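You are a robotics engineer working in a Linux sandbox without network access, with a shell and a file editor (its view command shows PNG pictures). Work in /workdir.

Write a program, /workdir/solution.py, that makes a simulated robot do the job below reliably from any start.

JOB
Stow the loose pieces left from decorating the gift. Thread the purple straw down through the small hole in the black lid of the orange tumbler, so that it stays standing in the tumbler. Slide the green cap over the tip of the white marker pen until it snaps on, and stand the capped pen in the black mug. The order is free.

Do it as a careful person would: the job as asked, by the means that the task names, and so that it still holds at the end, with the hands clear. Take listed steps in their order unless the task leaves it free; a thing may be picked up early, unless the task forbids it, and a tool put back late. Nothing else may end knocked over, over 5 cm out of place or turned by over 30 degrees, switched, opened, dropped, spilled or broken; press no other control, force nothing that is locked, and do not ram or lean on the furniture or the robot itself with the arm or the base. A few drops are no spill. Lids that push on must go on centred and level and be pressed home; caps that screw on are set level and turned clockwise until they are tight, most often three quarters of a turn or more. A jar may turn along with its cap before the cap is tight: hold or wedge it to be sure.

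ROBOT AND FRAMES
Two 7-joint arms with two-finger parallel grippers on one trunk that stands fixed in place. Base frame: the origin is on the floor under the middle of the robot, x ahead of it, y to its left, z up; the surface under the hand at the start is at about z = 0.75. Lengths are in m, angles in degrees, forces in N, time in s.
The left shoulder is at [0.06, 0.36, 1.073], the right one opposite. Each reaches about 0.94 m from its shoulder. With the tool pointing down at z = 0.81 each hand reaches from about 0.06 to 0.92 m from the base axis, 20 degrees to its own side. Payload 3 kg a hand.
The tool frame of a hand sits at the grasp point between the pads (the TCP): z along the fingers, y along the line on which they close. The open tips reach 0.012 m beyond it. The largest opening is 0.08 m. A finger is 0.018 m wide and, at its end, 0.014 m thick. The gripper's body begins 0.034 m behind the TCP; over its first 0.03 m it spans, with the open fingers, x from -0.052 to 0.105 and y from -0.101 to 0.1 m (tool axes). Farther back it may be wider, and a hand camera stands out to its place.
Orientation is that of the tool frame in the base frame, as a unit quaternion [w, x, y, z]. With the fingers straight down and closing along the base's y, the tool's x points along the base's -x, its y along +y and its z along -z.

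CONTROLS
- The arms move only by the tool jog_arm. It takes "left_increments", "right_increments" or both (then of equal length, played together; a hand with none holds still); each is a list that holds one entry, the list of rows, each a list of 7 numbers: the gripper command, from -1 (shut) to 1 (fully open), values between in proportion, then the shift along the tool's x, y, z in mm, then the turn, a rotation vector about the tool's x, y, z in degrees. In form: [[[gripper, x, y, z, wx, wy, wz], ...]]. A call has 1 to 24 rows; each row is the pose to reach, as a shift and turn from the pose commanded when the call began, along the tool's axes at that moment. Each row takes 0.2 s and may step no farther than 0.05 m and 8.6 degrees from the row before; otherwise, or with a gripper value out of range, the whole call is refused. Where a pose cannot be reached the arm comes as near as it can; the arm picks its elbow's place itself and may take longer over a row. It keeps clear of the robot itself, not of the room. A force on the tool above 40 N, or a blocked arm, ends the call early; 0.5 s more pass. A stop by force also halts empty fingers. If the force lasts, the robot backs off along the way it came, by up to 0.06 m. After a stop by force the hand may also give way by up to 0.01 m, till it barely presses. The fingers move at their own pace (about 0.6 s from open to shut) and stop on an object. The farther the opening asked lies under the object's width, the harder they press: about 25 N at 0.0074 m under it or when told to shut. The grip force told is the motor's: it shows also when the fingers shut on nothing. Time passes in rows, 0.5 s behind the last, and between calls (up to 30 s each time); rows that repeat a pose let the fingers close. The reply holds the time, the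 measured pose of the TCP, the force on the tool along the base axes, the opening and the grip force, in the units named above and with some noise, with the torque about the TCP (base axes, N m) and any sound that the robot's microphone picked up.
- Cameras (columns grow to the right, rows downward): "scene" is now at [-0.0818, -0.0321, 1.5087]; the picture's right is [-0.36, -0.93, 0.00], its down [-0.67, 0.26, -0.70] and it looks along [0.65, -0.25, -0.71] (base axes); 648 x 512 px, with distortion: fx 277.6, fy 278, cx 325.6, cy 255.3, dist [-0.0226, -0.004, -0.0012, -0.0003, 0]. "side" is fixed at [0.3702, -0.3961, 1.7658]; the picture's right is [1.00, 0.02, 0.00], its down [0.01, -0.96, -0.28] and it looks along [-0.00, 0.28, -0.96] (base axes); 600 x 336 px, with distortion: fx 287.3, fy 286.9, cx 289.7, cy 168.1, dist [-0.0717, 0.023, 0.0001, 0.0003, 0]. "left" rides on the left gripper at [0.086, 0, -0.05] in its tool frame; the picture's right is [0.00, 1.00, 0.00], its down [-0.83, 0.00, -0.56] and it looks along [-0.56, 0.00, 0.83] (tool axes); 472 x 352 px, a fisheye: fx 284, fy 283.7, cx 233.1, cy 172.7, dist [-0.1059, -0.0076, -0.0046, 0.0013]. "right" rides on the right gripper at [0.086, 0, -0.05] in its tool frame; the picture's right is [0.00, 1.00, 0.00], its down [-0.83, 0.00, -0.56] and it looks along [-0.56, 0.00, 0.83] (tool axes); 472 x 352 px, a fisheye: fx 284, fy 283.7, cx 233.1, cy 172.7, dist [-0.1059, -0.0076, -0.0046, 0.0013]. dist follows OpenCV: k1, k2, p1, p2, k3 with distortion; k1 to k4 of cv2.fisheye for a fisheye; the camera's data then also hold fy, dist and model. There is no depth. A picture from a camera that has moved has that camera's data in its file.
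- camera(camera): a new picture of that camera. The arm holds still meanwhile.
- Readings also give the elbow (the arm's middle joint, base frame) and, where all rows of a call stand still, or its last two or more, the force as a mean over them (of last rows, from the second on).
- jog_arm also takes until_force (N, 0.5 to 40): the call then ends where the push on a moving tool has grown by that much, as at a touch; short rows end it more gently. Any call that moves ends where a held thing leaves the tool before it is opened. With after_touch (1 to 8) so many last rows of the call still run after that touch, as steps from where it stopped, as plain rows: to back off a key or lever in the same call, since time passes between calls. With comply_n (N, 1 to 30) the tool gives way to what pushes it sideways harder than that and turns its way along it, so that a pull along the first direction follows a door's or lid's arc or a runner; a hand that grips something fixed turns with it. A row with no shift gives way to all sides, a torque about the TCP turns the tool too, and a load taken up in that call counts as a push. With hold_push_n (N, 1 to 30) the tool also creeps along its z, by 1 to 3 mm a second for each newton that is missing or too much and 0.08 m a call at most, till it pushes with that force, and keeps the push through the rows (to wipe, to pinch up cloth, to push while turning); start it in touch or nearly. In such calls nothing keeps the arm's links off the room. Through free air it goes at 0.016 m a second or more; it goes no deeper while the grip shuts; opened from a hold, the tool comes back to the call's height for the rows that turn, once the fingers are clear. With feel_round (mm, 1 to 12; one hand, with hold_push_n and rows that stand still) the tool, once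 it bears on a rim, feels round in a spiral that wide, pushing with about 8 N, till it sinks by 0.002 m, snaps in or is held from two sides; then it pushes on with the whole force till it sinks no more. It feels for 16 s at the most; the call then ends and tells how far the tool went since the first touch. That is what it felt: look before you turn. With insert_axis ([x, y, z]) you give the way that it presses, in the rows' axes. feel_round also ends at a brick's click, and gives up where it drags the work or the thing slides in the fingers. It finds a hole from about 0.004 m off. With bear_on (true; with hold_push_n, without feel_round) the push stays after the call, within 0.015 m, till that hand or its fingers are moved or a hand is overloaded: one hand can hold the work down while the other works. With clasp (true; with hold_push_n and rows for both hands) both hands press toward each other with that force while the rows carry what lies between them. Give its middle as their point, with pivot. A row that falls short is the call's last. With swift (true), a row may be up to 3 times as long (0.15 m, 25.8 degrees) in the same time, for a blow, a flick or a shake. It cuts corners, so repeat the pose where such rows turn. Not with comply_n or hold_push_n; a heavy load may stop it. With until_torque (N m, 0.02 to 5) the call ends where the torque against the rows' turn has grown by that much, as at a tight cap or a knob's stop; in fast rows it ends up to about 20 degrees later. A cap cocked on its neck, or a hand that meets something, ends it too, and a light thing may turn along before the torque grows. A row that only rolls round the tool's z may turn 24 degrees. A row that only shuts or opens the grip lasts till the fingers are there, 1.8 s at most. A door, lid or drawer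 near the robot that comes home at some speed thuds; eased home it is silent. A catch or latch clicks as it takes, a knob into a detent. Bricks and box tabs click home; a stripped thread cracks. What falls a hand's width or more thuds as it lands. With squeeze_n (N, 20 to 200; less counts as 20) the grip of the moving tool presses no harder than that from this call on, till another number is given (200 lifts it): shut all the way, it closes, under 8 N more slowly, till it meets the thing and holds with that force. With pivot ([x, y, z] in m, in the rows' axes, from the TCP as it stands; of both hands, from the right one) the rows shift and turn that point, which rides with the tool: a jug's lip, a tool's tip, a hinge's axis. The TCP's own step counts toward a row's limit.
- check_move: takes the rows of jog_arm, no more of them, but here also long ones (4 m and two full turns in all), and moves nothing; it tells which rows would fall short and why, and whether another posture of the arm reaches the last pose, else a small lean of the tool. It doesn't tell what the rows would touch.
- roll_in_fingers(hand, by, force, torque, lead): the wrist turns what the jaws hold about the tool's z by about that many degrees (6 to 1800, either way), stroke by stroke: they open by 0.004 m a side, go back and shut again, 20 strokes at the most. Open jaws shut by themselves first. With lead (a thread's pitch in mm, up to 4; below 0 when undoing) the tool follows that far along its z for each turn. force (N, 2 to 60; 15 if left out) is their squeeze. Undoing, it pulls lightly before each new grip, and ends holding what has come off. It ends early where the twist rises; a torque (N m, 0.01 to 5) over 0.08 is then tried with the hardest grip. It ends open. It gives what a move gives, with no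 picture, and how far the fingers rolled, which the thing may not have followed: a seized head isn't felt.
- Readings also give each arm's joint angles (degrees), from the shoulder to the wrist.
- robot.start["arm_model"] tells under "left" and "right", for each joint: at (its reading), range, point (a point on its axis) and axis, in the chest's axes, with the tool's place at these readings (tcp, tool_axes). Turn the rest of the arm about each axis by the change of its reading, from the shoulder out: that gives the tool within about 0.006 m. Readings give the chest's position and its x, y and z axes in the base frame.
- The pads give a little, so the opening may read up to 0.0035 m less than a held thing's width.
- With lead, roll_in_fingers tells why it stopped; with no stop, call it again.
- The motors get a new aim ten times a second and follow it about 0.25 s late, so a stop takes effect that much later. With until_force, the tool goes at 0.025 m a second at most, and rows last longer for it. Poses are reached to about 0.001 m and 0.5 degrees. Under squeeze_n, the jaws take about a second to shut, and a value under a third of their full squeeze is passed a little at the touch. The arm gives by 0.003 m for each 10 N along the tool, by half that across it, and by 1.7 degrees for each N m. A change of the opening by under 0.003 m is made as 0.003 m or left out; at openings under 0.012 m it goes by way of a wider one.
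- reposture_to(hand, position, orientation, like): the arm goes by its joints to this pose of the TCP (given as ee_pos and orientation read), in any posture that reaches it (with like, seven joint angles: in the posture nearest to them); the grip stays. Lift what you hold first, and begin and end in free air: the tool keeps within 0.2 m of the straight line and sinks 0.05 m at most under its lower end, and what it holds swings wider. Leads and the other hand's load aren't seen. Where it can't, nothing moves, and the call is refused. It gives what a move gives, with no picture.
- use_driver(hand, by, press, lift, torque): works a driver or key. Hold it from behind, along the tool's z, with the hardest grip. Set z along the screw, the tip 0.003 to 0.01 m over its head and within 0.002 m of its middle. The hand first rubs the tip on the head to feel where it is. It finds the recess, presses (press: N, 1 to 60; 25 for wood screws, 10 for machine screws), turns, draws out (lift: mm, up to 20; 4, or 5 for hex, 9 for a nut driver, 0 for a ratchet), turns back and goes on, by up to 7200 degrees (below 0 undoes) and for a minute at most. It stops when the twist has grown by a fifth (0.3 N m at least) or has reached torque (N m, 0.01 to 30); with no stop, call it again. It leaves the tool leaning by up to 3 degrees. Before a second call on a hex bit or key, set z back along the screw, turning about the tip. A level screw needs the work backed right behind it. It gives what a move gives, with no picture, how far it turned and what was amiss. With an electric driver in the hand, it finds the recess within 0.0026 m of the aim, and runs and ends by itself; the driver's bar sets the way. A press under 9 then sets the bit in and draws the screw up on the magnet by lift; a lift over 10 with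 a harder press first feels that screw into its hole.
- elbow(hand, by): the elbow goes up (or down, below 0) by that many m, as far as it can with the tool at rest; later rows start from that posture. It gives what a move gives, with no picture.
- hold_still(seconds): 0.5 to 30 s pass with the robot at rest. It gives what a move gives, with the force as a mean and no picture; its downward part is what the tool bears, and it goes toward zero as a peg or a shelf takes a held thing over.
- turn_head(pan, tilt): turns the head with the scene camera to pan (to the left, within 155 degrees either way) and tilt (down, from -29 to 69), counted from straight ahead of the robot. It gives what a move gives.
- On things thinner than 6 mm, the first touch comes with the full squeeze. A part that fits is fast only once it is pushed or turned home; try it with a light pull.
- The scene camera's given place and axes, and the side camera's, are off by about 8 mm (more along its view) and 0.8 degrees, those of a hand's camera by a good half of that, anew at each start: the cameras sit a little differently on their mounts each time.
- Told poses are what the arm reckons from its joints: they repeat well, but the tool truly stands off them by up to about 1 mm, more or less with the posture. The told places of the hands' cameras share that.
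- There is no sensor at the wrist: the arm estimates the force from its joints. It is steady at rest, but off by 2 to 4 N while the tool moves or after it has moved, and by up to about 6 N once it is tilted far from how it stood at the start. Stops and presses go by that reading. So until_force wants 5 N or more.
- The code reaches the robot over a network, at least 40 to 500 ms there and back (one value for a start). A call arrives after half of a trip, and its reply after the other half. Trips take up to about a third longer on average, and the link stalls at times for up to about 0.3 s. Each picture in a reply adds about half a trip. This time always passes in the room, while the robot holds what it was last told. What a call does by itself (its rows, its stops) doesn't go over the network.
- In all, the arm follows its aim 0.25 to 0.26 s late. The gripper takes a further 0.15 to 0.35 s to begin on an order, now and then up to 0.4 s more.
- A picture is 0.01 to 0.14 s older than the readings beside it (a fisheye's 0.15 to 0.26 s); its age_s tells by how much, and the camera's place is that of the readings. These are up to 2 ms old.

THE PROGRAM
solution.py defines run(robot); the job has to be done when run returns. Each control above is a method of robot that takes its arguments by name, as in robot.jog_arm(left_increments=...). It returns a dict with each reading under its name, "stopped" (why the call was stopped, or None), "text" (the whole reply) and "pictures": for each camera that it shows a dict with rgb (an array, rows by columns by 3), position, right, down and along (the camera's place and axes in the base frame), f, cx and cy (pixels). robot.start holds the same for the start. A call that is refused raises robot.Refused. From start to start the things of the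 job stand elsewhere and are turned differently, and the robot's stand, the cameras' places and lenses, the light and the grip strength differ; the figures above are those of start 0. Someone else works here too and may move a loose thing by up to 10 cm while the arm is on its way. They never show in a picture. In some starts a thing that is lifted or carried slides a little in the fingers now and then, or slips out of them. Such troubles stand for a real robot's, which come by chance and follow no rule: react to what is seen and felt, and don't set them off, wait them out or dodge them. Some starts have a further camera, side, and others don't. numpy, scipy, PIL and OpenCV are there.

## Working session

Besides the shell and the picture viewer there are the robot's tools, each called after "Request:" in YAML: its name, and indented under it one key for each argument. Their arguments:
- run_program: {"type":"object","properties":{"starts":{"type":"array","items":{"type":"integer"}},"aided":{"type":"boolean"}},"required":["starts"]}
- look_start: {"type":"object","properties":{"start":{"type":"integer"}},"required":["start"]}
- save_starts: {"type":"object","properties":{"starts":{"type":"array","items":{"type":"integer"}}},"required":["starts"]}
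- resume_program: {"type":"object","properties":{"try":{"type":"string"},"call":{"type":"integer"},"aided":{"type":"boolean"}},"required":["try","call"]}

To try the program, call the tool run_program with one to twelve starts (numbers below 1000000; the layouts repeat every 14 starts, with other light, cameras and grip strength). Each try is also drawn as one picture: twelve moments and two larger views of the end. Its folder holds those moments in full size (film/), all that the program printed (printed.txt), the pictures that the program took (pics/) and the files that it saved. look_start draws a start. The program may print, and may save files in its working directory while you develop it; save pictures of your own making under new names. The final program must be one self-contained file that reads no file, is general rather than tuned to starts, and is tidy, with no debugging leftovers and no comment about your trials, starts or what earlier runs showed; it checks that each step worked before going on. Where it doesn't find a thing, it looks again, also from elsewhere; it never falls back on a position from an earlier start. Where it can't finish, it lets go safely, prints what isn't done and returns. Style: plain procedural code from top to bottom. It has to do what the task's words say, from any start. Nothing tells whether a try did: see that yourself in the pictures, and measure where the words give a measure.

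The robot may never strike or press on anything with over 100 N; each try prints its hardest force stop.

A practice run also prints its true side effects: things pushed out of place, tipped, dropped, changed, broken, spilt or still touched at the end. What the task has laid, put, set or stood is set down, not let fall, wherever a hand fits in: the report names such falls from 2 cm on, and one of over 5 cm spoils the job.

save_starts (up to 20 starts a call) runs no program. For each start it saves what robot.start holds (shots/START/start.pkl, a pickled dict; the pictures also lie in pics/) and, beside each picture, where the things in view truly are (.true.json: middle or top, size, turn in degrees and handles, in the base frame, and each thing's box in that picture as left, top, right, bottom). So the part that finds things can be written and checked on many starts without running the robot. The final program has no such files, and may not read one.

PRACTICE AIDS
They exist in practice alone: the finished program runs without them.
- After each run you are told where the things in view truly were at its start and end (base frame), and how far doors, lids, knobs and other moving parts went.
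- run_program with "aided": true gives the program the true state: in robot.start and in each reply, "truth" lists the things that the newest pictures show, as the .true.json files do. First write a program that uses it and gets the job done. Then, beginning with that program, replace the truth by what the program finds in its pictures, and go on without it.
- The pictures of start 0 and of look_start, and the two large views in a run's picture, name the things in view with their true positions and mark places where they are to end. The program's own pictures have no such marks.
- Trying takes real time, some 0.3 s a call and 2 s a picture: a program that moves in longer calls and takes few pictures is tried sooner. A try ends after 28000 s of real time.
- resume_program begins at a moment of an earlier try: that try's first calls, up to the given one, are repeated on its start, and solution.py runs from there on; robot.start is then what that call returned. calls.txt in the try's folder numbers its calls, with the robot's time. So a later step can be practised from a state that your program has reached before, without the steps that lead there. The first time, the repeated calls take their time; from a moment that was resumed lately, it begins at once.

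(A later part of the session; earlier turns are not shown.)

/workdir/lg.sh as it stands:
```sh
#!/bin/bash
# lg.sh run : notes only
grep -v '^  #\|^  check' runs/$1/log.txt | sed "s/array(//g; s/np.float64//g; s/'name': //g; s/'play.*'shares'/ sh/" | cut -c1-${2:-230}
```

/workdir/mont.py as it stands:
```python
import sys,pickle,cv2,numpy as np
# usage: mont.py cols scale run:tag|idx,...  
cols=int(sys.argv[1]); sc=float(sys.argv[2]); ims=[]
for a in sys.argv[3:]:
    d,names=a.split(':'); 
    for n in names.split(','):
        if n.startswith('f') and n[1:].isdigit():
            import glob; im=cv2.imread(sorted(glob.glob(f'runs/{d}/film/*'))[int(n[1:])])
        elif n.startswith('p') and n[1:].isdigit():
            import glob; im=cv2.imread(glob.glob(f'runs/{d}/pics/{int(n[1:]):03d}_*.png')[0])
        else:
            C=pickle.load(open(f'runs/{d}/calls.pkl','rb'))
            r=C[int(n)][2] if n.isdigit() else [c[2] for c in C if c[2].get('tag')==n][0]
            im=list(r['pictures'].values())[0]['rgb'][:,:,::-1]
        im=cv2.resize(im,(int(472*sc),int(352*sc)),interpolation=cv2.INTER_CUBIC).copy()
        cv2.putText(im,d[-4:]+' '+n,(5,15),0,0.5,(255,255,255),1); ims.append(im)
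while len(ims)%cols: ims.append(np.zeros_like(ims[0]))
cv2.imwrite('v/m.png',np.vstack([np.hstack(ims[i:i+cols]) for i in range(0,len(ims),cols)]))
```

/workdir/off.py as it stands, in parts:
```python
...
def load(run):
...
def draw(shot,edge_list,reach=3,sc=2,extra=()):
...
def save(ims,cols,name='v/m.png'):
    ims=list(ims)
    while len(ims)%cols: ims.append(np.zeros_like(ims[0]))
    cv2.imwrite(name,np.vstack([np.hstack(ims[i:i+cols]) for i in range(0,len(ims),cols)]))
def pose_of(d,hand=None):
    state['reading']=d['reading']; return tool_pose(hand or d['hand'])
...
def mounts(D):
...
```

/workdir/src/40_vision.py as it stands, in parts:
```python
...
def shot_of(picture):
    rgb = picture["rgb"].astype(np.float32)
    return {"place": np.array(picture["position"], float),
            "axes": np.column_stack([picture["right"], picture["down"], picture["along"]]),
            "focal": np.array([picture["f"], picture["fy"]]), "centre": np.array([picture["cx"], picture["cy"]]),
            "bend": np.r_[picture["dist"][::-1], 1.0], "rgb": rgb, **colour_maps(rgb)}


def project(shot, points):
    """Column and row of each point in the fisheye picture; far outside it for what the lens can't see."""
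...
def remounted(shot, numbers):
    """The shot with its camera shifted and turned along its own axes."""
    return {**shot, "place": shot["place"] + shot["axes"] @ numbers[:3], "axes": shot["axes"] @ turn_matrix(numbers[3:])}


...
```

Request:
run_program:
  starts: [10,5,12,1,6,11,3]
  aided: true

```text
start 10: the program ran to its end; ended at 497 s after 268 calls; force stops 3, the hardest at 48 N; side effects: none; picture: runs/016_start10/film.png
truly, at the start (base frame, m): straw middle [0.503, -0.404, 0.754], turned -30.0 degrees; straw hole top [0.5, -0.05, 0.754], turned -100.0 degrees; marker pen middle [0.449, 0.179, 0.758], turned 1.0 degrees; mug top [0.577, 0.178, 0.757], turned -19.0 degrees; mug middle [0.594, 0.172, 0.797], turned -19.0 degrees; tumbler lid middle [0.5, -0.05, 0.92], turned -90.0 degrees; halloween tumbler middle [0.5, -0.05, 0.836], turned -90.0 degrees; marker cap middle [0.467, 0.21, 0.773], turned -90.0 degrees; candy corn plush toy middle [0.803, 0.192, 0.894]; pouch of peanut butter cups middle [0.705, -0.225, 0.847], turned -112.0 degrees; black bath bomb box middle [0.798, 0.152, 0.804], turned -79.0 degrees; wooden gift tag middle [0.64, 0.375, 0.752], turned -82.0 degrees; navy box lid middle [0.906, 0.166, 0.862], turned -78.0 degrees; wooden gift tag middle [0.72, 0.4, 0.752], turned -140.0 degrees; pouch of crispy chocolates middle [0.85, -0.315, 0.845], turned -102.0 degrees
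truly, at the end (base frame, m): straw middle [0.501, -0.049, 0.869], turned -120.0 degrees; straw hole top [0.5, -0.05, 0.754], turned -100.0 degrees; marker pen middle [0.416, 0.236, 0.758], turned 8.0 degrees; mug top [0.578, 0.178, 0.757], turned -19.0 degrees; marker cap middle [0.453, -0.286, 0.759], turned 29.0 degrees; wooden gift tag middle [0.64, 0.375, 0.752], turned -82.0 degrees; pouch of peanut butter cups middle [0.705, -0.225, 0.847], turned -112.0 degrees; wooden gift tag middle [0.72, 0.4, 0.752], turned -140.0 degrees; mug middle [0.595, 0.172, 0.797], turned -19.0 degrees; wrapped peanut butter cup middle [0.714, -0.596, 0.762], turned 70.0 degrees; wrapped peanut butter cup middle [0.698, -0.637, 0.762], turned 110.0 degrees; candy bowl middle [0.73, -0.625, 0.781], turned -90.0 degrees; tumbler lid middle [0.5, -0.05, 0.92], turned -90.0 degrees; candy jar lid middle [0.85, -0.5, 0.862], turned -90.0 degrees; wrapped peanut butter cup middle [0.753, -0.599, 0.762], turned 30.0 degrees; wrapped peanut butter cup middle [0.733, -0.629, 0.762], turned -90.0 degrees
truly, parts that move: bath bomb box flap turns from 0 (shut) to 150 (open) degrees: 0 at the start, 0 to 0 on the way, 0 at the end
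Setback: the fingers missed the pen
Setback: something is in the way to the cap
Setback: something is in the way to the cap
Setback: the left hand didn't get through (the force on the tool passed its limit at 40 N (the readings are from after the stop) (hand on the other arm))
Setback: the left hand didn't get through (the force on the tool passed its limit at 48 N (the readings are from after the stop) (hand on the other arm))
Setback: the left hand didn't get through (the force on the tool passed its limit at 47 N (the readings are from after the stop) (hand on the other arm))
Not done: the capped pen is not in the mug
Setback: the straw slipped out

start 5: the program ran to its end; ended at 450 s after 230 calls; force stops 0; side effects: none; picture: runs/016_start5/film.png
truly, at the start (base frame, m): straw middle [0.354, -0.248, 0.754], turned -107.0 degrees; straw hole top [0.45, -0.05, 0.754], turned -100.0 degrees; marker pen middle [0.399, 0.179, 0.758], turned 1.0 degrees; mug top [0.535, 0.243, 0.757], turned 70.0 degrees; mug middle [0.541, 0.26, 0.797], turned 70.0 degrees; candy corn plush toy middle [0.753, 0.192, 0.894]; pouch of peanut butter cups middle [0.655, -0.225, 0.847], turned -112.0 degrees; wooden gift tag middle [0.59, 0.375, 0.752], turned -82.0 degrees; black bath bomb box middle [0.748, 0.152, 0.804], turned -79.0 degrees; wooden gift tag middle [0.67, 0.4, 0.752], turned -140.0 degrees; navy box lid middle [0.856, 0.166, 0.862], turned -78.0 degrees; tumbler lid middle [0.45, -0.05, 0.92], turned -90.0 degrees; pouch of crispy chocolates middle [0.8, -0.315, 0.845], turned -102.0 degrees; marker cap middle [0.417, 0.21, 0.773], turned -90.0 degrees; navy gift box middle [0.856, 0.166, 0.816], turned -78.0 degrees; bath bomb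 box flap middle [0.773, 0.028, 0.803], turned to 0.0 degrees (shut 0.0, open 150.0)
truly, at the end (base frame, m): straw middle [0.449, -0.05, 0.869], turned -51.0 degrees; straw hole top [0.45, -0.05, 0.754], turned -100.0 degrees; marker pen middle [0.441, -0.36, 0.758], turned 120.0 degrees; mug middle [0.541, 0.26, 0.797], turned 70.0 degrees; marker cap middle [0.489, 0.266, 0.759], turned 176.0 degrees; wooden gift tag middle [0.59, 0.375, 0.752], turned -82.0 degrees; wooden gift tag middle [0.67, 0.4, 0.752], turned -140.0 degrees; pouch of peanut butter cups middle [0.655, -0.225, 0.847], turned -112.0 degrees; wrapped peanut butter cup middle [0.664, -0.596, 0.762], turned 70.0 degrees; wrapped peanut butter cup middle [0.648, -0.637, 0.762], turned 110.0 degrees; candy bowl middle [0.68, -0.625, 0.781], turned -90.0 degrees; tumbler lid middle [0.45, -0.05, 0.92], turned -90.0 degrees; candy jar lid middle [0.8, -0.5, 0.862], turned -90.0 degrees; wrapped peanut butter cup middle [0.703, -0.599, 0.762], turned 30.0 degrees; wrapped peanut butter cup middle [0.683, -0.629, 0.762], turned -90.0 degrees; pouch of crispy chocolates middle [0.8, -0.315, 0.845], turned -102.0 degrees
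truly, parts that move: bath bomb box flap turns from 0 (shut) to 150 (open) degrees: 0 at the start, 0 to 0 on the way, 0 at the end
Setback: the cap slipped out
Setback: there is no room for the hand
Setback: there is no room for the hand
Setback: there is no room for the hand
Setback: there is no room for the hand
Setback: there is no room for the hand
Not done: the capped pen is not in the mug

start 12: the program ran to its end; ended at 416 s after 209 calls; force stops 0; side effects: none; picture: runs/016_start12/film.png
truly, at the start (base frame, m): straw middle [0.413, -0.474, 0.754], turned 89.0 degrees; straw hole top [0.45, -0.1, 0.754], turned -100.0 degrees; marker pen middle [0.399, 0.129, 0.758], turned 1.0 degrees; mug top [0.568, 0.169, 0.757], turned -76.0 degrees; tumbler lid middle [0.45, -0.1, 0.92], turned -90.0 degrees; mug middle [0.572, 0.152, 0.797], turned -76.0 degrees; pouch of peanut butter cups middle [0.655, -0.275, 0.847], turned -112.0 degrees; marker cap middle [0.417, 0.16, 0.773], turned -90.0 degrees; halloween tumbler middle [0.45, -0.1, 0.836], turned -90.0 degrees; black bath bomb box middle [0.748, 0.102, 0.804], turned -79.0 degrees; candy corn plush toy middle [0.753, 0.142, 0.894]; bath bomb box flap middle [0.773, -0.022, 0.803], turned to 0.0 degrees (shut 0.0, open 150.0); pouch of crispy chocolates middle [0.8, -0.365, 0.845], turned -102.0 degrees; wooden gift tag middle [0.59, 0.325, 0.752], turned -82.0 degrees; navy box lid middle [0.856, 0.116, 0.862], turned -78.0 degrees; candy jar lid middle [0.8, -0.55, 0.862], turned -90.0 degrees
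truly, at the end (base frame, m): straw middle [0.45, -0.099, 0.869], turned -131.0 degrees; straw hole top [0.45, -0.1, 0.754], turned -100.0 degrees; marker pen middle [0.568, 0.169, 0.816], turned -51.0 degrees; mug top [0.568, 0.169, 0.757], turned -76.0 degrees; wooden gift tag middle [0.59, 0.325, 0.752], turned -82.0 degrees; pouch of peanut butter cups middle [0.655, -0.275, 0.847], turned -112.0 degrees; marker cap middle [0.568, 0.169, 0.868], turned -159.0 degrees; tumbler lid middle [0.45, -0.1, 0.92], turned -90.0 degrees; wooden gift tag middle [0.67, 0.35, 0.752], turned -140.0 degrees; mug middle [0.572, 0.152, 0.797], turned -76.0 degrees; halloween tumbler middle [0.45, -0.1, 0.836], turned -90.0 degrees; boo basket middle [0.715, 0.61, 0.846], turned -87.0 degrees; pouch of crispy chocolates middle [0.8, -0.365, 0.845], turned -102.0 degrees; candy jar lid middle [0.8, -0.55, 0.862], turned -90.0 degrees; wrapped peanut butter cup middle [0.648, -0.687, 0.762], turned 110.0 degrees; candy bowl middle [0.68, -0.675, 0.781], turned -90.0 degrees
truly, parts that move: bath bomb box flap turns from 0 (shut) to 150 (open) degrees: 0 at the start, 0 to 0 on the way, 0 at the end
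Setback: the cap slipped out

start 1: the program crashed; ended at 206 s after 99 calls; force stops 0; side effects: none; picture: runs/016_start1/film.png
truly, at the start (base frame, m): straw middle [0.337, -0.282, 0.754], turned 67.0 degrees; straw hole top [0.45, -0.05, 0.754], turned -100.0 degrees; marker pen middle [0.399, 0.179, 0.758], turned 1.0 degrees; mug top [0.577, 0.131, 0.757], turned -148.0 degrees; tumbler lid middle [0.45, -0.05, 0.92], turned -90.0 degrees; pouch of peanut butter cups middle [0.655, -0.225, 0.847], turned -112.0 degrees; candy corn plush toy middle [0.753, 0.192, 0.894]; halloween tumbler middle [0.45, -0.05, 0.836], turned -90.0 degrees; wooden gift tag middle [0.59, 0.375, 0.752], turned -82.0 degrees; mug middle [0.562, 0.121, 0.797], turned -148.0 degrees; wooden gift tag middle [0.67, 0.4, 0.752], turned -140.0 degrees; black bath bomb box middle [0.748, 0.152, 0.804], turned -79.0 degrees; marker cap middle [0.417, 0.21, 0.773], turned -90.0 degrees; navy box lid middle [0.856, 0.166, 0.862], turned -78.0 degrees; pouch of crispy chocolates middle [0.8, -0.315, 0.845], turned -102.0 degrees; navy gift box middle [0.856, 0.166, 0.816], turned -78.0 degrees
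truly, at the end (base frame, m): straw middle [0.337, -0.282, 0.754], turned 67.0 degrees; straw hole top [0.45, -0.05, 0.754], turned -100.0 degrees; marker pen middle [0.391, 0.187, 0.758], turned 178.0 degrees; mug top [0.577, 0.131, 0.757], turned -148.0 degrees; tumbler lid middle [0.45, -0.05, 0.92], turned -90.0 degrees; mug middle [0.562, 0.121, 0.797], turned -148.0 degrees; halloween tumbler middle [0.45, -0.05, 0.836], turned -90.0 degrees; marker cap middle [0.421, 0.342, 0.759], turned 172.0 degrees; wooden gift tag middle [0.59, 0.375, 0.752], turned -82.0 degrees; black bath bomb box middle [0.748, 0.152, 0.804], turned -79.0 degrees; candy corn plush toy middle [0.753, 0.192, 0.894]; wooden gift tag middle [0.67, 0.4, 0.752], turned -140.0 degrees; navy box lid middle [0.856, 0.166, 0.862], turned -78.0 degrees
truly, parts that move: bath bomb box flap turns from 0 (shut) to 150 (open) degrees: 0 at the start, 0 to 0 on the way, 0 at the end
Setback: the right hand couldn't rise (the held thing left the tool)
Setback: the right hand didn't get through (the held thing left the tool)
Traceback (most recent call last):
  File "solution.py", line 1286, in run
    try: _run(p)
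         ~~~~^^^
  File "solution.py", line 1313, in _run
    _plain(robot)
    ~~~~~~^^^^^^^
  File "solution.py", line 1247, in run
    if attempt(robot, job):
       ~~~~~~~^^^^^^^^^^^^
  File "solution.py", line 1215, in attempt
    step(robot)
    ~~~~^^^^^^^
  File "solution.py", line 1073, in stow_pen
    take_cap(robot)
    ~~~~~~~~^^^^^^^
  File "solution.py", line 1011, in take_cap
    hand_over(robot)
    ~~~~~~~~~^^^^^^^
  File "solution.py", line 987, in hand_over
    measure_held(robot)
    ~~~~~~~~~~~~^^^^^^^
  File "solution.py", line 872, in measure_held
    for hand, thing in zip(holders, refine(list(shots.values()), [in_hand(hand) for hand in holders], (16, 8, 4, 3))):
                                    ~~~~~~^^^^^^^^^^^^^^^^^^^^^^^^^^^^^^^^^^^^^^^^^^^^^^^^^^^^^^^^^^^^^^^^^^^^^^^^^^
  File "solution.py", line 426, in refine
    numbers, shares = fit(edges_of, np.concatenate([thing["play"][2] for thing in things] + [slack] * len(shots)), reaches)
                      ~~~^^^^^^^^^^^^^^^^^^^^^^^^^^^^^^^^^^^^^^^^^^^^^^^^^^^^^^^^^^^^^^^^^^^^^^^^^^^^^^^^^^^^^^^^^^^^^^^^^^
  File "solution.py", line 394, in fit
    trust = np.concatenate([weights for _, weights in marks])
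ValueError: need at least one array to concatenate

start 6: the program ran to its end; ended at 334 s after 155 calls; force stops 0; side effects: none; picture: runs/016_start6/film.png
truly, at the start (base frame, m): straw middle [0.378, -0.274, 0.754], turned 35.0 degrees; straw hole top [0.4, 0.0, 0.754], turned -100.0 degrees; marker pen middle [0.349, 0.229, 0.758], turned 1.0 degrees; mug top [0.502, 0.318, 0.757], turned -139.0 degrees; tumbler lid middle [0.4, 0.0, 0.92], turned -90.0 degrees; mug middle [0.489, 0.306, 0.797], turned -139.0 degrees; pouch of peanut butter cups middle [0.605, -0.175, 0.847], turned -112.0 degrees; halloween tumbler middle [0.4, 0.0, 0.836], turned -90.0 degrees; marker cap middle [0.367, 0.26, 0.773], turned -90.0 degrees; candy corn plush toy middle [0.703, 0.242, 0.894]; wooden gift tag middle [0.54, 0.425, 0.752], turned -82.0 degrees; black bath bomb box middle [0.698, 0.202, 0.804], turned -79.0 degrees; wooden gift tag middle [0.62, 0.45, 0.752], turned -140.0 degrees; pouch of crispy chocolates middle [0.75, -0.265, 0.845], turned -102.0 degrees; navy box lid middle [0.806, 0.216, 0.862], turned -78.0 degrees; bath bomb box flap middle [0.723, 0.078, 0.803], turned to 0.0 degrees (shut 0.0, open 150.0)
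truly, at the end (base frame, m): straw middle [0.401, 0.0, 0.869], turned -6.0 degrees; straw hole top [0.4, 0.0, 0.754], turned -100.0 degrees; marker pen middle [0.501, 0.318, 0.816], turned 135.0 degrees; mug top [0.502, 0.318, 0.757], turned -139.0 degrees; marker cap middle [0.501, 0.318, 0.868], turned -118.0 degrees; mug middle [0.489, 0.306, 0.797], turned -139.0 degrees; wooden gift tag middle [0.54, 0.425, 0.752], turned -82.0 degrees; wooden gift tag middle [0.62, 0.45, 0.752], turned -140.0 degrees; wrapped peanut butter cup middle [0.614, -0.546, 0.762], turned 70.0 degrees; wrapped peanut butter cup middle [0.598, -0.587, 0.762], turned 110.0 degrees; candy bowl middle [0.63, -0.575, 0.781], turned -90.0 degrees; pouch of peanut butter cups middle [0.605, -0.175, 0.847], turned -112.0 degrees; wrapped peanut butter cup middle [0.633, -0.579, 0.762], turned -90.0 degrees; wrapped peanut butter cup middle [0.652, -0.55, 0.762], turned 30.0 degrees; candy jar lid middle [0.75, -0.45, 0.862], turned -90.0 degrees; wrapped peanut butter cup middle [0.641, -0.609, 0.762], turned -50.0 degrees
truly, parts that move: bath bomb box flap turns from 0 (shut) to 150 (open) degrees: 0 at the start, 0 to 0 on the way, 0 at the end
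Setback: the pen slipped out

start 11: the program ran to its end; ended at 332 s after 171 calls; force stops 0; side effects: none; picture: runs/016_start11/film.png
truly, at the start (base frame, m): straw middle [0.421, -0.449, 0.754], turned -177.0 degrees; straw hole top [0.45, -0.05, 0.754], turned -100.0 degrees; marker pen middle [0.399, 0.179, 0.758], turned 1.0 degrees; mug top [0.542, 0.132, 0.757], turned -88.0 degrees; candy corn plush toy middle [0.753, 0.192, 0.894]; tumbler lid middle [0.45, -0.05, 0.92], turned -90.0 degrees; black bath bomb box middle [0.748, 0.152, 0.804], turned -79.0 degrees; mug middle [0.543, 0.114, 0.797], turned -88.0 degrees; navy box lid middle [0.856, 0.166, 0.862], turned -78.0 degrees; pouch of peanut butter cups middle [0.655, -0.225, 0.847], turned -112.0 degrees; wooden gift tag middle [0.59, 0.375, 0.752], turned -82.0 degrees; halloween tumbler middle [0.45, -0.05, 0.836], turned -90.0 degrees; wooden gift tag middle [0.67, 0.4, 0.752], turned -140.0 degrees; navy gift box middle [0.856, 0.166, 0.816], turned -78.0 degrees; marker cap middle [0.417, 0.21, 0.773], turned -90.0 degrees; bath bomb box flap middle [0.773, 0.028, 0.803], turned to 0.0 degrees (shut 0.0, open 150.0)
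truly, at the end (base frame, m): straw middle [0.451, -0.051, 0.869], turned -39.0 degrees; straw hole top [0.45, -0.05, 0.754], turned -100.0 degrees; marker pen middle [0.543, 0.132, 0.816], turned -66.0 degrees; mug top [0.542, 0.132, 0.757], turned -88.0 degrees; wooden gift tag middle [0.59, 0.375, 0.752], turned -82.0 degrees; wooden gift tag middle [0.67, 0.4, 0.752], turned -140.0 degrees; pouch of peanut butter cups middle [0.655, -0.225, 0.847], turned -112.0 degrees; marker cap middle [0.543, 0.132, 0.868], turned -90.0 degrees; wrapped peanut butter cup middle [0.664, -0.596, 0.762], turned 70.0 degrees; mug middle [0.543, 0.114, 0.797], turned -88.0 degrees; wrapped peanut butter cup middle [0.648, -0.637, 0.762], turned 110.0 degrees; candy bowl middle [0.68, -0.625, 0.781], turned -90.0 degrees; tumbler lid middle [0.45, -0.05, 0.92], turned -90.0 degrees; candy jar lid middle [0.8, -0.5, 0.862], turned -90.0 degrees; wrapped peanut butter cup middle [0.702, -0.6, 0.762], turned 30.0 degrees; wrapped peanut butter cup middle [0.683, -0.629, 0.762], turned -90.0 degrees
truly, parts that move: bath bomb box flap turns from 0 (shut) to 150 (open) degrees: 0 at the start, 0 to 0 on the way, 0 at the end
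Setback: the cap slipped out
Setback: the straw slipped out

start 3: the program ran to its end; ended at 476 s after 237 calls; force stops 0; side effects: none; picture: runs/016_start3/film.png
truly, at the start (base frame, m): straw middle [0.477, -0.378, 0.754], turned 135.0 degrees; straw hole top [0.45, -0.05, 0.754], turned -100.0 degrees; marker pen middle [0.399, 0.179, 0.758], turned 1.0 degrees; mug top [0.567, 0.256, 0.757], turned -179.0 degrees; pouch of peanut butter cups middle [0.655, -0.225, 0.847], turned -112.0 degrees; tumbler lid middle [0.45, -0.05, 0.92], turned -90.0 degrees; mug middle [0.549, 0.255, 0.797], turned -179.0 degrees; candy corn plush toy middle [0.753, 0.192, 0.894]; marker cap middle [0.417, 0.21, 0.773], turned -90.0 degrees; black bath bomb box middle [0.748, 0.152, 0.804], turned -79.0 degrees; pouch of crispy chocolates middle [0.8, -0.315, 0.845], turned -102.0 degrees; halloween tumbler middle [0.45, -0.05, 0.836], turned -90.0 degrees; wooden gift tag middle [0.59, 0.375, 0.752], turned -82.0 degrees; navy box lid middle [0.856, 0.166, 0.862], turned -78.0 degrees; bath bomb box flap middle [0.773, 0.028, 0.803], turned to 0.0 degrees (shut 0.0, open 150.0); wooden gift tag middle [0.67, 0.4, 0.752], turned -140.0 degrees
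truly, at the end (base frame, m): straw middle [0.45, -0.049, 0.869], turned 68.0 degrees; straw hole top [0.45, -0.05, 0.754], turned -100.0 degrees; marker pen middle [0.569, 0.256, 0.816], turned 146.0 degrees; mug top [0.567, 0.256, 0.757], turned -179.0 degrees; marker cap middle [0.569, 0.256, 0.868], turned 38.0 degrees; wooden gift tag middle [0.59, 0.375, 0.752], turned -82.0 degrees; mug middle [0.549, 0.255, 0.797], turned -179.0 degrees; wooden gift tag middle [0.67, 0.4, 0.752], turned -140.0 degrees; pouch of peanut butter cups middle [0.655, -0.225, 0.847], turned -112.0 degrees; wrapped peanut butter cup middle [0.664, -0.596, 0.762], turned 70.0 degrees; wrapped peanut butter cup middle [0.648, -0.637, 0.762], turned 110.0 degrees; candy bowl middle [0.68, -0.625, 0.781], turned -90.0 degrees; tumbler lid middle [0.45, -0.05, 0.92], turned -90.0 degrees; candy jar lid middle [0.8, -0.5, 0.862], turned -90.0 degrees; wrapped peanut butter cup middle [0.702, -0.6, 0.762], turned 30.0 degrees; wrapped peanut butter cup middle [0.683, -0.629, 0.762], turned -90.0 degrees
truly, parts that move: bath bomb box flap turns from 0 (shut) to 150 (open) degrees: 0 at the start, 0 to 0 on the way, 0 at the end
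Setback: the capped pen can't be made out in the fingers
Setback: the straw slipped out
```

```bash
cd /workdir && ./lg.sh 016_start10 150 | grep -v "^sight" | head -48; n=$(awk '/missed the pen/{print NR}' runs/016_start10/log.txt); sed -n "$((n-12)),$((n))p" runs/016_start10/log.txt | cut -c1-200
```

```text
*** CASE cap
*** CASE straw2
grasp cap left 12 24 [0.4663 0.2085 0.788 ] 180.0 4.242640687119286 [25.  14.9  7.7 21.6 29.6 32.8 28.2 19.8  8.6  6.5  6.3  4.4  4.2  4.4  6.3 20.4 2
closer [-0.0001  0.0016 -0.    ] [0.8913]
*** LET GO left [0.4662 0.2102 0.9904]
grasp pen right 166 14 [0.4483 0.1294 0.7631] -105.00163659721275 8.187792899408285 [15.9 19.  19.5 21.3 22.4 25.2 24.1 25.5 24.9 26.4 25.5 25.7 24.6 
closer [0.0031 0.0013 0.0001] [0.9175]
lay {'pen', 'origin': [ 0.01  , -0.    ,  0.0047]), 'axis': [-1.    ,  0.    ,  0.0008])} [0.41   0.25   0.7632] -90.00000000000001 4.960624251850319
grasp pen right 8 14 [0.4098 0.2754 0.7631] 97.35072214033109 1.9080985528609649 [ 4.   5.   2.2  3.2 13.5 15.3  1.6  2.6  1.9  2.9  2.9  3.9  4.6  5.
closer [ 0.0003  0.0026 -0.    ] [0.9208]
Setback: the fingers missed the pen
grasp cap right 2 7 [0.5085 0.2291 0.7631] 159.0225600363371 16.977102299332284 [18.8 17.5 17.  17.4 20.8 24.8 29. ]
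closer [0.0012 0.0014 0.0001] [1.]
mouth [92.8238 65.3454 64.6896 62.4341]
grasp cap left 21 7 [0.5097 0.2303 0.7631] 167.80335327715352 22.701676725154982 [44.9 40.5 36.8 34.2 34.9 37.6 42.5]
closer [ 0.  0. -0.] [1.]
Setback: something is in the way to the cap
grasp cap right 1 7 [0.5081 0.2294 0.7631] 150.57038466566254 16.595999957816773 [18.5 16.6 26.4 26.6 30.6 23.9 28.2]
closer [0.0016 0.0007 0.0001] [0.9783]
mouth [111.8476  71.0359  67.8038  65.6485]
grasp cap left 19 7 [0.5096 0.2298 0.7631] 151.76711484465702 22.481731356107353 [45.1 40.2 36.8 34.1 34.4 37.3 42.3]
closer [0.0001 0.0006 0.    ] [1.]
Setback: something is in the way to the cap
grasp cap right 5 7 [0.5084 0.2296 0.7631] -177.4879155206001 24.166548566390745 [28.2 26.9 36.7 27.2 30.1 24.2 28.6]
closer [0.0019 0.0008 0.    ] [0.9783]
mouth [106.7102  79.8613  77.2847  73.2404]
grasp cap right 154 7 [0.5102 0.2302 0.766 ] 3.7069816687507706 23.354109776261264 [45.1 40.2 36.7 34.4 34.2 37.3 42.1]
closer [-0.0007  0.0015 -0.    ] [1.]
Setback: the left hand didn't get through (the force on the tool passed its limit at 40 N (the readings are from after the stop) (hand on the other ar
held right {'cap', 'origin': [-0.0106,  0.0002,  0.0006]), 'axis': [ 0.8623, -0.0068,  0.5063])} [0.2778 0.8976]
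held right {'cap', 'origin': [-0.0108,  0.0008,  0.0011]), 'axis': [ 0.8702, -0.0105,  0.4926])} [0.2667 0.9   ]
Setback: the left hand didn't get through (the force on the tool passed its limit at 48 N (the readings are from after the stop) (hand on the other ar
held right {'cap', 'origin': [-0.0112,  0.0004,  0.0016]), 'axis': [ 0.8785, -0.0127,  0.4775])} [0.2837 0.7333]
held right {'cap', 'origin': [-0.0109,  0.0005,  0.0019]), 'axis': [ 0.8834, -0.0106,  0.4685])} [0.2708 0.7333]
Setback: the left hand didn't get through (the force on the tool passed its limit at 47 N (the readings are from after the stop) (hand on the other ar
Not done: the capped pen is not in the mug
lay {'cap', 'origin': [-0.0109,  0.0005,  0.0019]), 'axis': [ 0.8834, -0.0106,  0.4685])} [ 0.46   -0.3     0.7659] 119.99999999999999 3.3618014270073
grasp straw right 1 2 [ 0.584  -0.4508  0.7641] -29.98363425596459 3.0 [3.5 3. ]
closer [ 0.0006  0.0013 -0.    ] [1.]
*** LET GO right [ 0.4987 -0.0625  1.1632]
straw [ 0.4984 -0.0507  0.925 ] [ 0.0001 -0.0314  0.9995] [0.2714 0.3143] lid [ 0.4995 -0.05    0.9266] [0.8344 0.9722] 0.9317129436466429
Setback: the straw slipped out
in tumbler [np.float32(0.7421072), np.float32(0.74118763)]
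  #46 89.7 l 9 [0.4997, 0.576, 0.99] F [0.8, -0.9, -0.1] gap 0.0 [-11  -4 -15 136  -1  48 -25]  
  check right hand would fall short: row 5, 6 (row 5: joint 7 at its end (1 is at the shoulder); short by 0.012 m and 2.0 degrees; another posture of the arm 
  check every row is in reach
grasp pen right 8 14 [0.4098 0.2754 0.7631] 97.35072214033109 1.9080985528609649 [ 4.   5.   2.2  3.2 13.5 15.3  1.6  2.6  1.9  2.9  2.9  3.9  4.6  5.6]
  #47 95.3 r 19 [0.4106, 0.2748, 0.9905] F [-0.7, 1.6, -0.6] gap 0.0355 [104  61 -72  74  58  83 118]  
  #48 98.1 r 7 [0.4091, 0.2757, 0.8479] F [-0.2, 0.2, -0.1] gap 0.0355 [102  70 -64  78  64  71 116]  
  #49 camera right idx 55 [('traw', [0.503, -0.404, 0.754], -30.0, 0), (' pen', [0.411, 0.301, 0.758], 0.0, 90), (' cap', [0.522, 0.228, 0.759], -102.0, 90)]
closer [ 0.0003  0.0026 -0.    ] [0.9208]
  #50 99.3 r 2 [0.4103, 0.2786, 0.8383] F [-0.1, 0.7, -0.6] gap 0.0355 [102  71 -63  77  64  70 116]  
  #51 103.0 r 16 [0.4099, 0.2784, 0.7635] F [-0.3, 0.6, -0.3] gap 0.0355 [ 99  77 -59  74  67  65 116] {'until_force': 7} 
  #52 104.6 r 3 [0.4099, 0.2784, 0.7636] F [-0.3, 0.6, -0.2] gap 0.0097 [ 99  77 -59  74  67  65 116]  
  #53 106.1 r 3 [0.4099, 0.2784, 0.7636] F [-0.3, 0.7, -0.3] gap 0.0356 [ 99  77 -59  74  67  65 116]  
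Setback: the fingers missed the pen
```

```bash
cd /workdir && n=$(awk '/at 40 N \(the readings/{print NR; exit}' runs/016_start10/log.txt); sed -n "$((n-16)),$((n+4))p" runs/016_start10/log.txt | cut -c1-150; grep -n "camera" runs/016_start10/log.txt | sed -n '12,40p' | cut -c1-36 | tr '\n' ';'
```

```text
  #130 camera right idx 141 [('traw', [0.503, -0.404, 0.754], -30.0, 0), (' pen', [0.416, 0.236, 0.758], 8.0, 90), (' cap', [0.522, 0.228, 0.759], -10
closer [0.0019 0.0008 0.    ] [0.9783]
mouth [106.7102  79.8613  77.2847  73.2404]
  #131 262.5 r 7 [0.5098, 0.2298, 0.9899] F [-0.6, 0.4, -0.8] gap 0.0356 [ 37  42  23  72 -16  69  58]  
  check every row is in reach
grasp cap right 154 7 [0.5102 0.2302 0.766 ] 3.7069816687507706 23.354109776261264 [45.1 40.2 36.7 34.4 34.2 37.3 42.1]
  #132 268.2 r 24 [0.5123, 0.2308, 0.9903] F [-0.6, 0.4, -0.6] gap 0.0356 [ 28  37  36  90 -59  54 -86]  
  #133 269.2 r 2 [0.5119, 0.2307, 0.9898] F [-0.9, 0.3, -0.2] gap 0.0356 [ 28  37  36  91 -61  54 -92]  
  #134 271.1 r 7 [0.5121, 0.2305, 0.8507] F [-0.4, 1.0, -1.3] gap 0.0356 [ 32  49  30  89 -72  46 -81]  
  #135 camera right idx 147 [('traw', [0.503, -0.404, 0.754], -30.0, 0), (' pen', [0.416, 0.236, 0.758], 8.0, 90), (' cap', [0.522, 0.228, 0.759], -10
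closer [-0.0007  0.0015 -0.    ] [1.]
  #136 272.2 r 2 [0.5116, 0.2318, 0.841] F [-0.8, 1.2, -0.3] gap 0.0356 [ 33  50  29  89 -73  46 -80]  
  #137 276.0 r 16 [0.5114, 0.2319, 0.7661] F [0.2, -0.2, -0.8] gap 0.0356 [ 36  58  25  84 -78  43 -76] {'until_force': 7} 
  #138 277.7 r 3 [0.5114, 0.2319, 0.7661] F [0.3, -0.4, -0.9] gap 0.0175 [ 36  58  25  84 -78  43 -76]  
  #139 280.3 r 10 [0.5116, 0.2322, 0.9897] F [-1.0, 1.3, -1.9] gap 0.0175 [ 28  37  36  90 -61  54 -92]  
  #140 283.6 l 4 [0.501, 0.4313, 0.9898] F [0.2, -0.6, -0.3] gap 0.036 [-10 -11   0 144   0  47  -9]  {'stopped': 'stopped in row 4 (left hand): the f
Setback: the left hand didn't get through (the force on the tool passed its limit at 40 N (the readings are from after the stop) (hand on the other ar
  #141 hold_still {'seconds': 1} [28.0, 36.9, 36.5, 90.4, -61.4, 53.7, -91.7]
  #142 287.3 l 8 [0.5002, 0.4315, 1.0701] F [0.6, -1.0, -0.9] gap 0.036 [ -9 -17   0 138   0  60  -9]  {'stops so far': '1, the hardest at 40 N'}
  #143 288.7 r 4 [0.5111, 0.2318, 1.0502] F [-0.6, 1.2, -1.0] gap 0.0175 [ 27  33  39  88 -57  58 -97]  {'stops so far': '1, the hardest at 40 N'}
  #144 291.1 l 4 [0.5003, 0.4229, 0.9915] F [4.0, 13.2, 5.2] gap 0.036 [ 35 -15 -44 144 -11  49   0]  {'stops so far': '1, the hardest at 40 N'}
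64:  #49 camera right idx 55 [('traw;79:  #62 camera left idx 68 [('traw';81:  #64 camera right idx 70 [('traw;83:  #66 camera left idx 72 [('traw';85:  #68 camera right idx 74 [('traw;88:  #71 camera left idx 77 [('traw';95:  #76 camera right idx 83 [('traw;104:  #81 camera left idx 89 [('traw;115:  #90 camera left idx 98 [('traw;117:  #92 camera right idx 100 [('tr;119:  #94 camera left idx 102 [('tra;121:  #96 camera right idx 104 [('tr;124:  #99 camera left idx 107 [('tra;130:  #103 camera right idx 112 [('t;139:  #108 camera left idx 118 [('tr;150:  #117 camera left idx 127 [('tr;152:  #119 camera right idx 129 [('t;154:  #121 camera left idx 131 [('tr;156:  #123 camera right idx 133 [('t;159:  #126 camera left idx 136 [('tr;165:  #130 camera right idx 141 [('t;174:  #135 camera right idx 147 [('t;189:  #148 camera left idx 160 [('tr;191:  #150 camera right idx 162 [('t;193:  #152 camera left idx 164 [('tr;195:  #154 camera right idx 166 [('t;200:  #159 camera left idx 171 [('tr;201:  #160 camera right idx 172 [('t;205:  #162 camera left idx 174 [('tr;
```

```bash
cd /workdir && python3 mont.py 3 0.9 016_start10:83,89,147,166,172 016_start5:f5; ./lg.sh 016_start5 150 | grep -v "^sight" | sed -n 4,22p
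```

```text
grasp pen right 6 14 [0.3999 0.1551 0.7631] 90.97226161533608 0.9321565806562313 [3.4 4.2 1.7 2.5 1.4 2.2 0.9 1.7 1.2 6.2 2.1 5.9 3.9 4.7]
closer [-0.0003  0.0011 -0.    ] [0.9463]
*** LET GO left [0.43   0.2818 1.0848]
held right {'pen', 'origin': [-0.0347, -0.0003, -0.0004]), 'axis': [ 0.9934, -0.0046,  0.1143])} [0.5687 0.6236]
room 0.02952906751417128
Setback: the cap slipped out
lay {'pen', 'origin': [-0.0347, -0.0003, -0.0004]), 'axis': [ 0.9934, -0.0046,  0.1143])} [ 0.462 -0.35   0.764] -150.0 0.944792810735005
grasp cap left 72 7 [0.3326 0.4808 0.766 ] 115.22467488318738 10.022620787056304 [52.6 34.5 33.3 32.8 33.  34.  35.7]
closer [-0.0007  0.0007  0.    ] [1.]
mouth [120.0046 131.8581 128.1051 105.0355]
grasp cap left 82 7 [0.3319 0.4815 0.766 ] 116.39848422087476 9.997668710489636 [35.4 33.5 32.4 32.  32.4 33.5 35.4]
closer [ 0.0002  0.0002 -0.    ] [1.]
lay {'cap', 'origin': [0.0157, 0.    , 0.0186]), 'axis': [-0.8483, -0.    , -0.5296])} [0.362  0.25   0.7662] 90.0 1.2913876391766064
Setback: there is no room for the hand
Setback: there is no room for the hand
Setback: there is no room for the hand
Setback: there is no room for the hand
Setback: there is no room for the hand
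Not done: the capped pen is not in the mug
```

View /workdir/v/m.png

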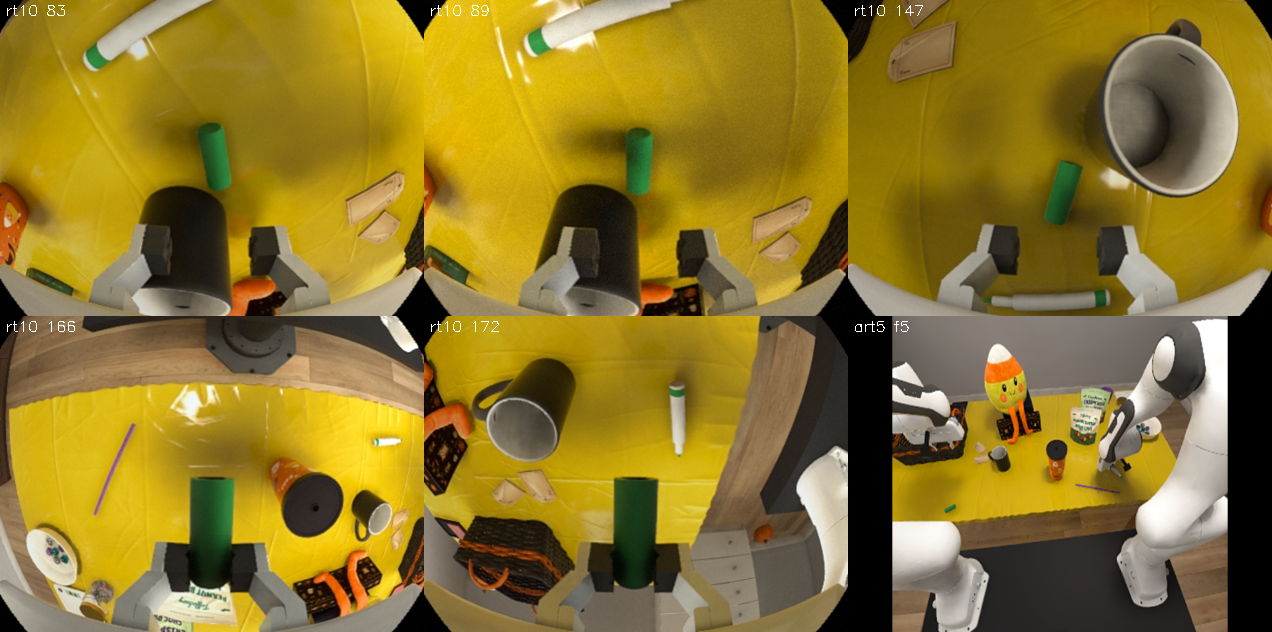

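```bash
cd /workdir && n=$(awk '/^lay \{.name.: .cap/{print NR; exit}' runs/016_start5/log.txt); sed -n "$((n-7)),$((n+22))p" runs/016_start5/log.txt | sed "s/('traw'[^)]*), //" | cut -c1-170
```

```text
  #71 camera left idx 76 [(' pen', [0.441, -0.36, 0.758], 120.0, 90), (' cap', [0.333, 0.482, 0.759], 26.0, 90)]
closer [ 0.0002  0.0002 -0.    ] [1.]
  #72 147.3 l 2 [0.3315, 0.4815, 0.8416] F [-0.3, 1.3, 1.3] gap 0.036 [-10  -4  -4 166 -54  40 -29]  
  #73 151.3 l 16 [0.3321, 0.4819, 0.7661] F [-1.6, 1.0, 1.0] gap 0.036 [-10  14  -6 159 -69  32 -12] {'until_force': 7} 
  #74 153.0 l 3 [0.3321, 0.482, 0.7662] F [-1.5, 1.1, 1.1] gap 0.0171 [-10  14  -6 159 -69  32 -12]  
  #75 155.7 l 10 [0.3316, 0.4813, 0.9903] F [-0.8, 0.0, 0.6] gap 0.0165 [ -6 -33  -2 164 -35  65 -52]  
  check every row is in reach
lay {'name': 'cap', 'origin': array([0.0157, 0.    , 0.0186]), 'axis': array([-0.8483, -0.    , -0.5296])} [0.362  0.25   0.7662] 90.0 1.2913876391766064
  #76 159.9 l 7 [0.3623, 0.2498, 0.9898] F [0.0, 0.3, 1.2] gap 0.0165 [ 17 -24  17 156 -22  67 -46]  
  #77 162.2 l 7 [0.3618, 0.2501, 0.8563] F [-1.3, 1.0, 1.7] gap 0.0165 [ 12  -2  19 158 -37  48 -28]  
  #78 164.6 l 19 [0.3617, 0.2509, 0.8104] F [-0.6, 0.5, 1.1] gap 0.0 [ 11   8  17 156 -47  44 -19] {'until_force': 7} {'stopped': 'stopped in row 10 (left hand): the held
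  #79 166.3 l 3 [0.3617, 0.2508, 0.8106] F [-0.5, 0.8, 1.2] gap 0.04 [ 11   8  17 156 -47  43 -19]  
  #80 168.9 l 9 [0.3613, 0.2512, 0.9904] F [-1.1, 0.3, 0.2] gap 0.04 [ 16 -24  17 156 -22  67 -47]  
  #81 172.3 l 14 [0.4521, 0.4201, 0.9906] F [0.1, 0.7, -0.4] gap 0.04 [ -6 -20  -3 152  -1  47  -8]  
  #82 174.3 l 6 [0.3593, 0.2498, 0.9986] F [0.8, 1.9, -0.4] gap 0.04 [  6 -21  10 149  10  75  10]  
  #83 camera left idx 89 [(' pen', [0.441, -0.36, 0.758], 120.0, 90), (' cap', [0.489, 0.266, 0.759], 176.0, 90)]
  #84 176.7 l 5 [0.4868, 0.264, 0.9982] F [-0.7, 0.7, 0.7] gap 0.04 [  3   0   8 127   4  76   9]  
  #85 camera left idx 91 [(' pen', [0.441, -0.36, 0.758], 120.0, 90), (' cap', [0.489, 0.266, 0.759], 176.0, 90)]
Setback: there is no room for the hand
  #86 hold_still {'seconds': 1} [-6.1, -19.8, -2.6, 152.8, -1.6, 46.9, -7.4]
  #87 181.0 l 4 [0.4869, 0.2639, 1.0499] F [0.1, 1.7, -1.9] gap 0.04 [  3  -3   8 123   5  84   9]  
  #88 182.5 r 4 [0.4512, -0.4201, 1.05] F [-0.3, 1.1, -0.2] gap 0.0403 [ -6 -25  -2 148  -2  57  -7]  
  #89 183.8 r 3 [0.4512, -0.4201, 0.9897] F [-0.1, 1.1, 0.9] gap 0.0403 [ -6 -20  -3 153  -2  47  -7]  
  #90 185.7 l 6 [0.4517, 0.4197, 0.9905] F [-0.5, 0.3, -0.3] gap 0.04 [ -6 -20  -3 152  -1  48  -8]  
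  #91 187.5 l 6 [0.4259, 0.4998, 1.1454] F [0.2, 0.3, -0.6] gap 0.04 [-10 -19  -7 126  -7  90 -15]  
  #92 camera left idx 98 [(' pen', [0.441, -0.36, 0.758], 120.0, 90)]
  #93 189.7 r 6 [0.4254, -0.4989, 1.1458] F [0.1, 0.2, 1.2] gap 0.0403 [-10 -19  -7 126  -7  90 -15]  
  #94 camera right idx 100 [(' pen', [0.441, -0.36, 0.758], 120.0, 90)]
  #95 192.5 l 9 [0.4259, 0.1993, 1.1456] F [0.9, 1.0, 0.7] gap 0.04 [  4 -18  14 124  10  90  16]  
  #96 camera left idx 102 [(' pen', [0.441, -0.36, 0.758], 120.0, 90), (' cap', [0.489, 0.266, 0.759], 176.0, 90)]
```

```bash
cd /workdir && cat off.py; grep -n "camera" runs/016_start12/log.txt | sed -n 6,12p | cut -c1-40
```

```text
import pickle,glob,time
for f in sorted(glob.glob('src/[1-9]*.py')): exec(open(f).read())
np.set_printoptions(precision=4,suppress=True,linewidth=200)
def load(run):
    C=pickle.load(open(f'runs/{run}/calls.pkl','rb')); out={}; last=None; T={}
    for n,kw,r in C[::-1]:
        for t in r.get('truth',[]):
            if 'centre' in t: T[t['name']]=t
            elif t['name']=='mug': T['mugtop']={'centre':t['top']}
    for i,(n,kw,r) in enumerate(C):
        if 'left_ee_pos' in r: last=r
        if n=='camera' and kw['camera'] in('left','right'):
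            for t in r.get('truth',[]):
                if 'centre' in t: T[t['name']]=t
                elif t['name']=='mug': T['mugtop']={'centre':t['top']}
            out[r.get('tag',i)]=dict(pic=r['pictures'][kw['camera']],hand=kw['camera'],reading=last,truth=dict(T))
    return out
def draw(shot,edge_list,reach=3,sc=2,extra=()):
    im=cv2.resize(shot['rgb'][:,:,::-1].astype('uint8'),None,fx=sc,fy=sc,interpolation=cv2.INTER_CUBIC)
    for pts,outw,col in edge_list:
        planes,w=find_edges(shot,pts,outw,col,reach)
        err=np.sum((pts-shot['place'])@shot['axes']*planes,1)
        for p,e,ww in zip(project(shot,pts),err,w):
            c=(255,0,0) if ww<.3 else (0,255,0) if abs(e)<1.5 else (0,0,255)
            cv2.circle(im,tuple(int(v) for v in np.round(((p+.5)*sc-.5)*4)),5,c,-1,cv2.LINE_AA,2)
    for p in extra: cv2.circle(im,tuple(int(v) for v in np.round(((project(shot,p)+.5)*sc-.5))),3,(255,0,255),-1)
    return im
def save(ims,cols,name='v/m.png'):
    ims=list(ims)
    while len(ims)%cols: ims.append(np.zeros_like(ims[0]))
    cv2.imwrite(name,np.vstack([np.hstack(ims[i:i+cols]) for i in range(0,len(ims),cols)]))
def pose_of(d,hand=None):
    state['reading']=d['reading']; return tool_pose(hand or d['hand'])
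def tc(d,n): return np.array(d['truth'][n]['centre'])

def mounts(D):
    M={}
    for h in HANDS:
        best=(0,None)
        for d in [d for d in D.values() if d['hand']==h][:1]:
            state['reading']=d['reading']; sh=shot_of(d['pic']); e=finger_outline(h)
            v,(q,)=fit(lambda own:[(remounted(sh,own),*e)],[0.005]*3+[0.007]*3,(30,15,6,3,3))
            if q>best[0]: best=(q,v)
        M[h]=best[1]; M[h+'q']=best[0]
    return M
TN={'pen':'marker pen','cap':'marker cap','straw':'straw','mug':'mugtop','lid':'tumbler lid'}
13:  #12 camera right idx 12 [('traw', [
16:  #15 camera left idx 15 [('traw', [0
21:  #18 camera left idx 19 [('traw', [0
29:  #25 camera right idx 26 [('traw', [
34:  #28 camera right idx 30 [('traw', [
46:  #38 camera left idx 40 [('traw', [0
47:  #39 camera right idx 41 [('traw', [
```

```bash
cd /workdir && cat > t20.py <<'E'
exec(open('off.py').read())
D=load('016_start12'); M=mounts(D)
ims=[]
for k,other in ((40,'right'),(41,'left')):
    d=D[k]; sh=remounted(shot_of(d['pic']),M[d['hand']]); p,f=pose_of(d,other)
    im=draw(sh,[],sc=1.5)
    for x in np.arange(-0.06,0.121,0.02):
        for z in (-0.034,-0.06,-0.09):
            q=(project(sh,p+f@[x,0,z])+.5)*1.5
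            cv2.circle(im,tuple(int(v) for v in q),3,(255,0,255),-1)
            if z==-0.034: cv2.putText(im,f'{x*100:.0f}',tuple(int(v) for v in q+[4,0]),0,0.4,(0,0,255),1)
    ims.append(im)
save(ims,2)
E
python3 t20.py
```

```text
(no output)
```

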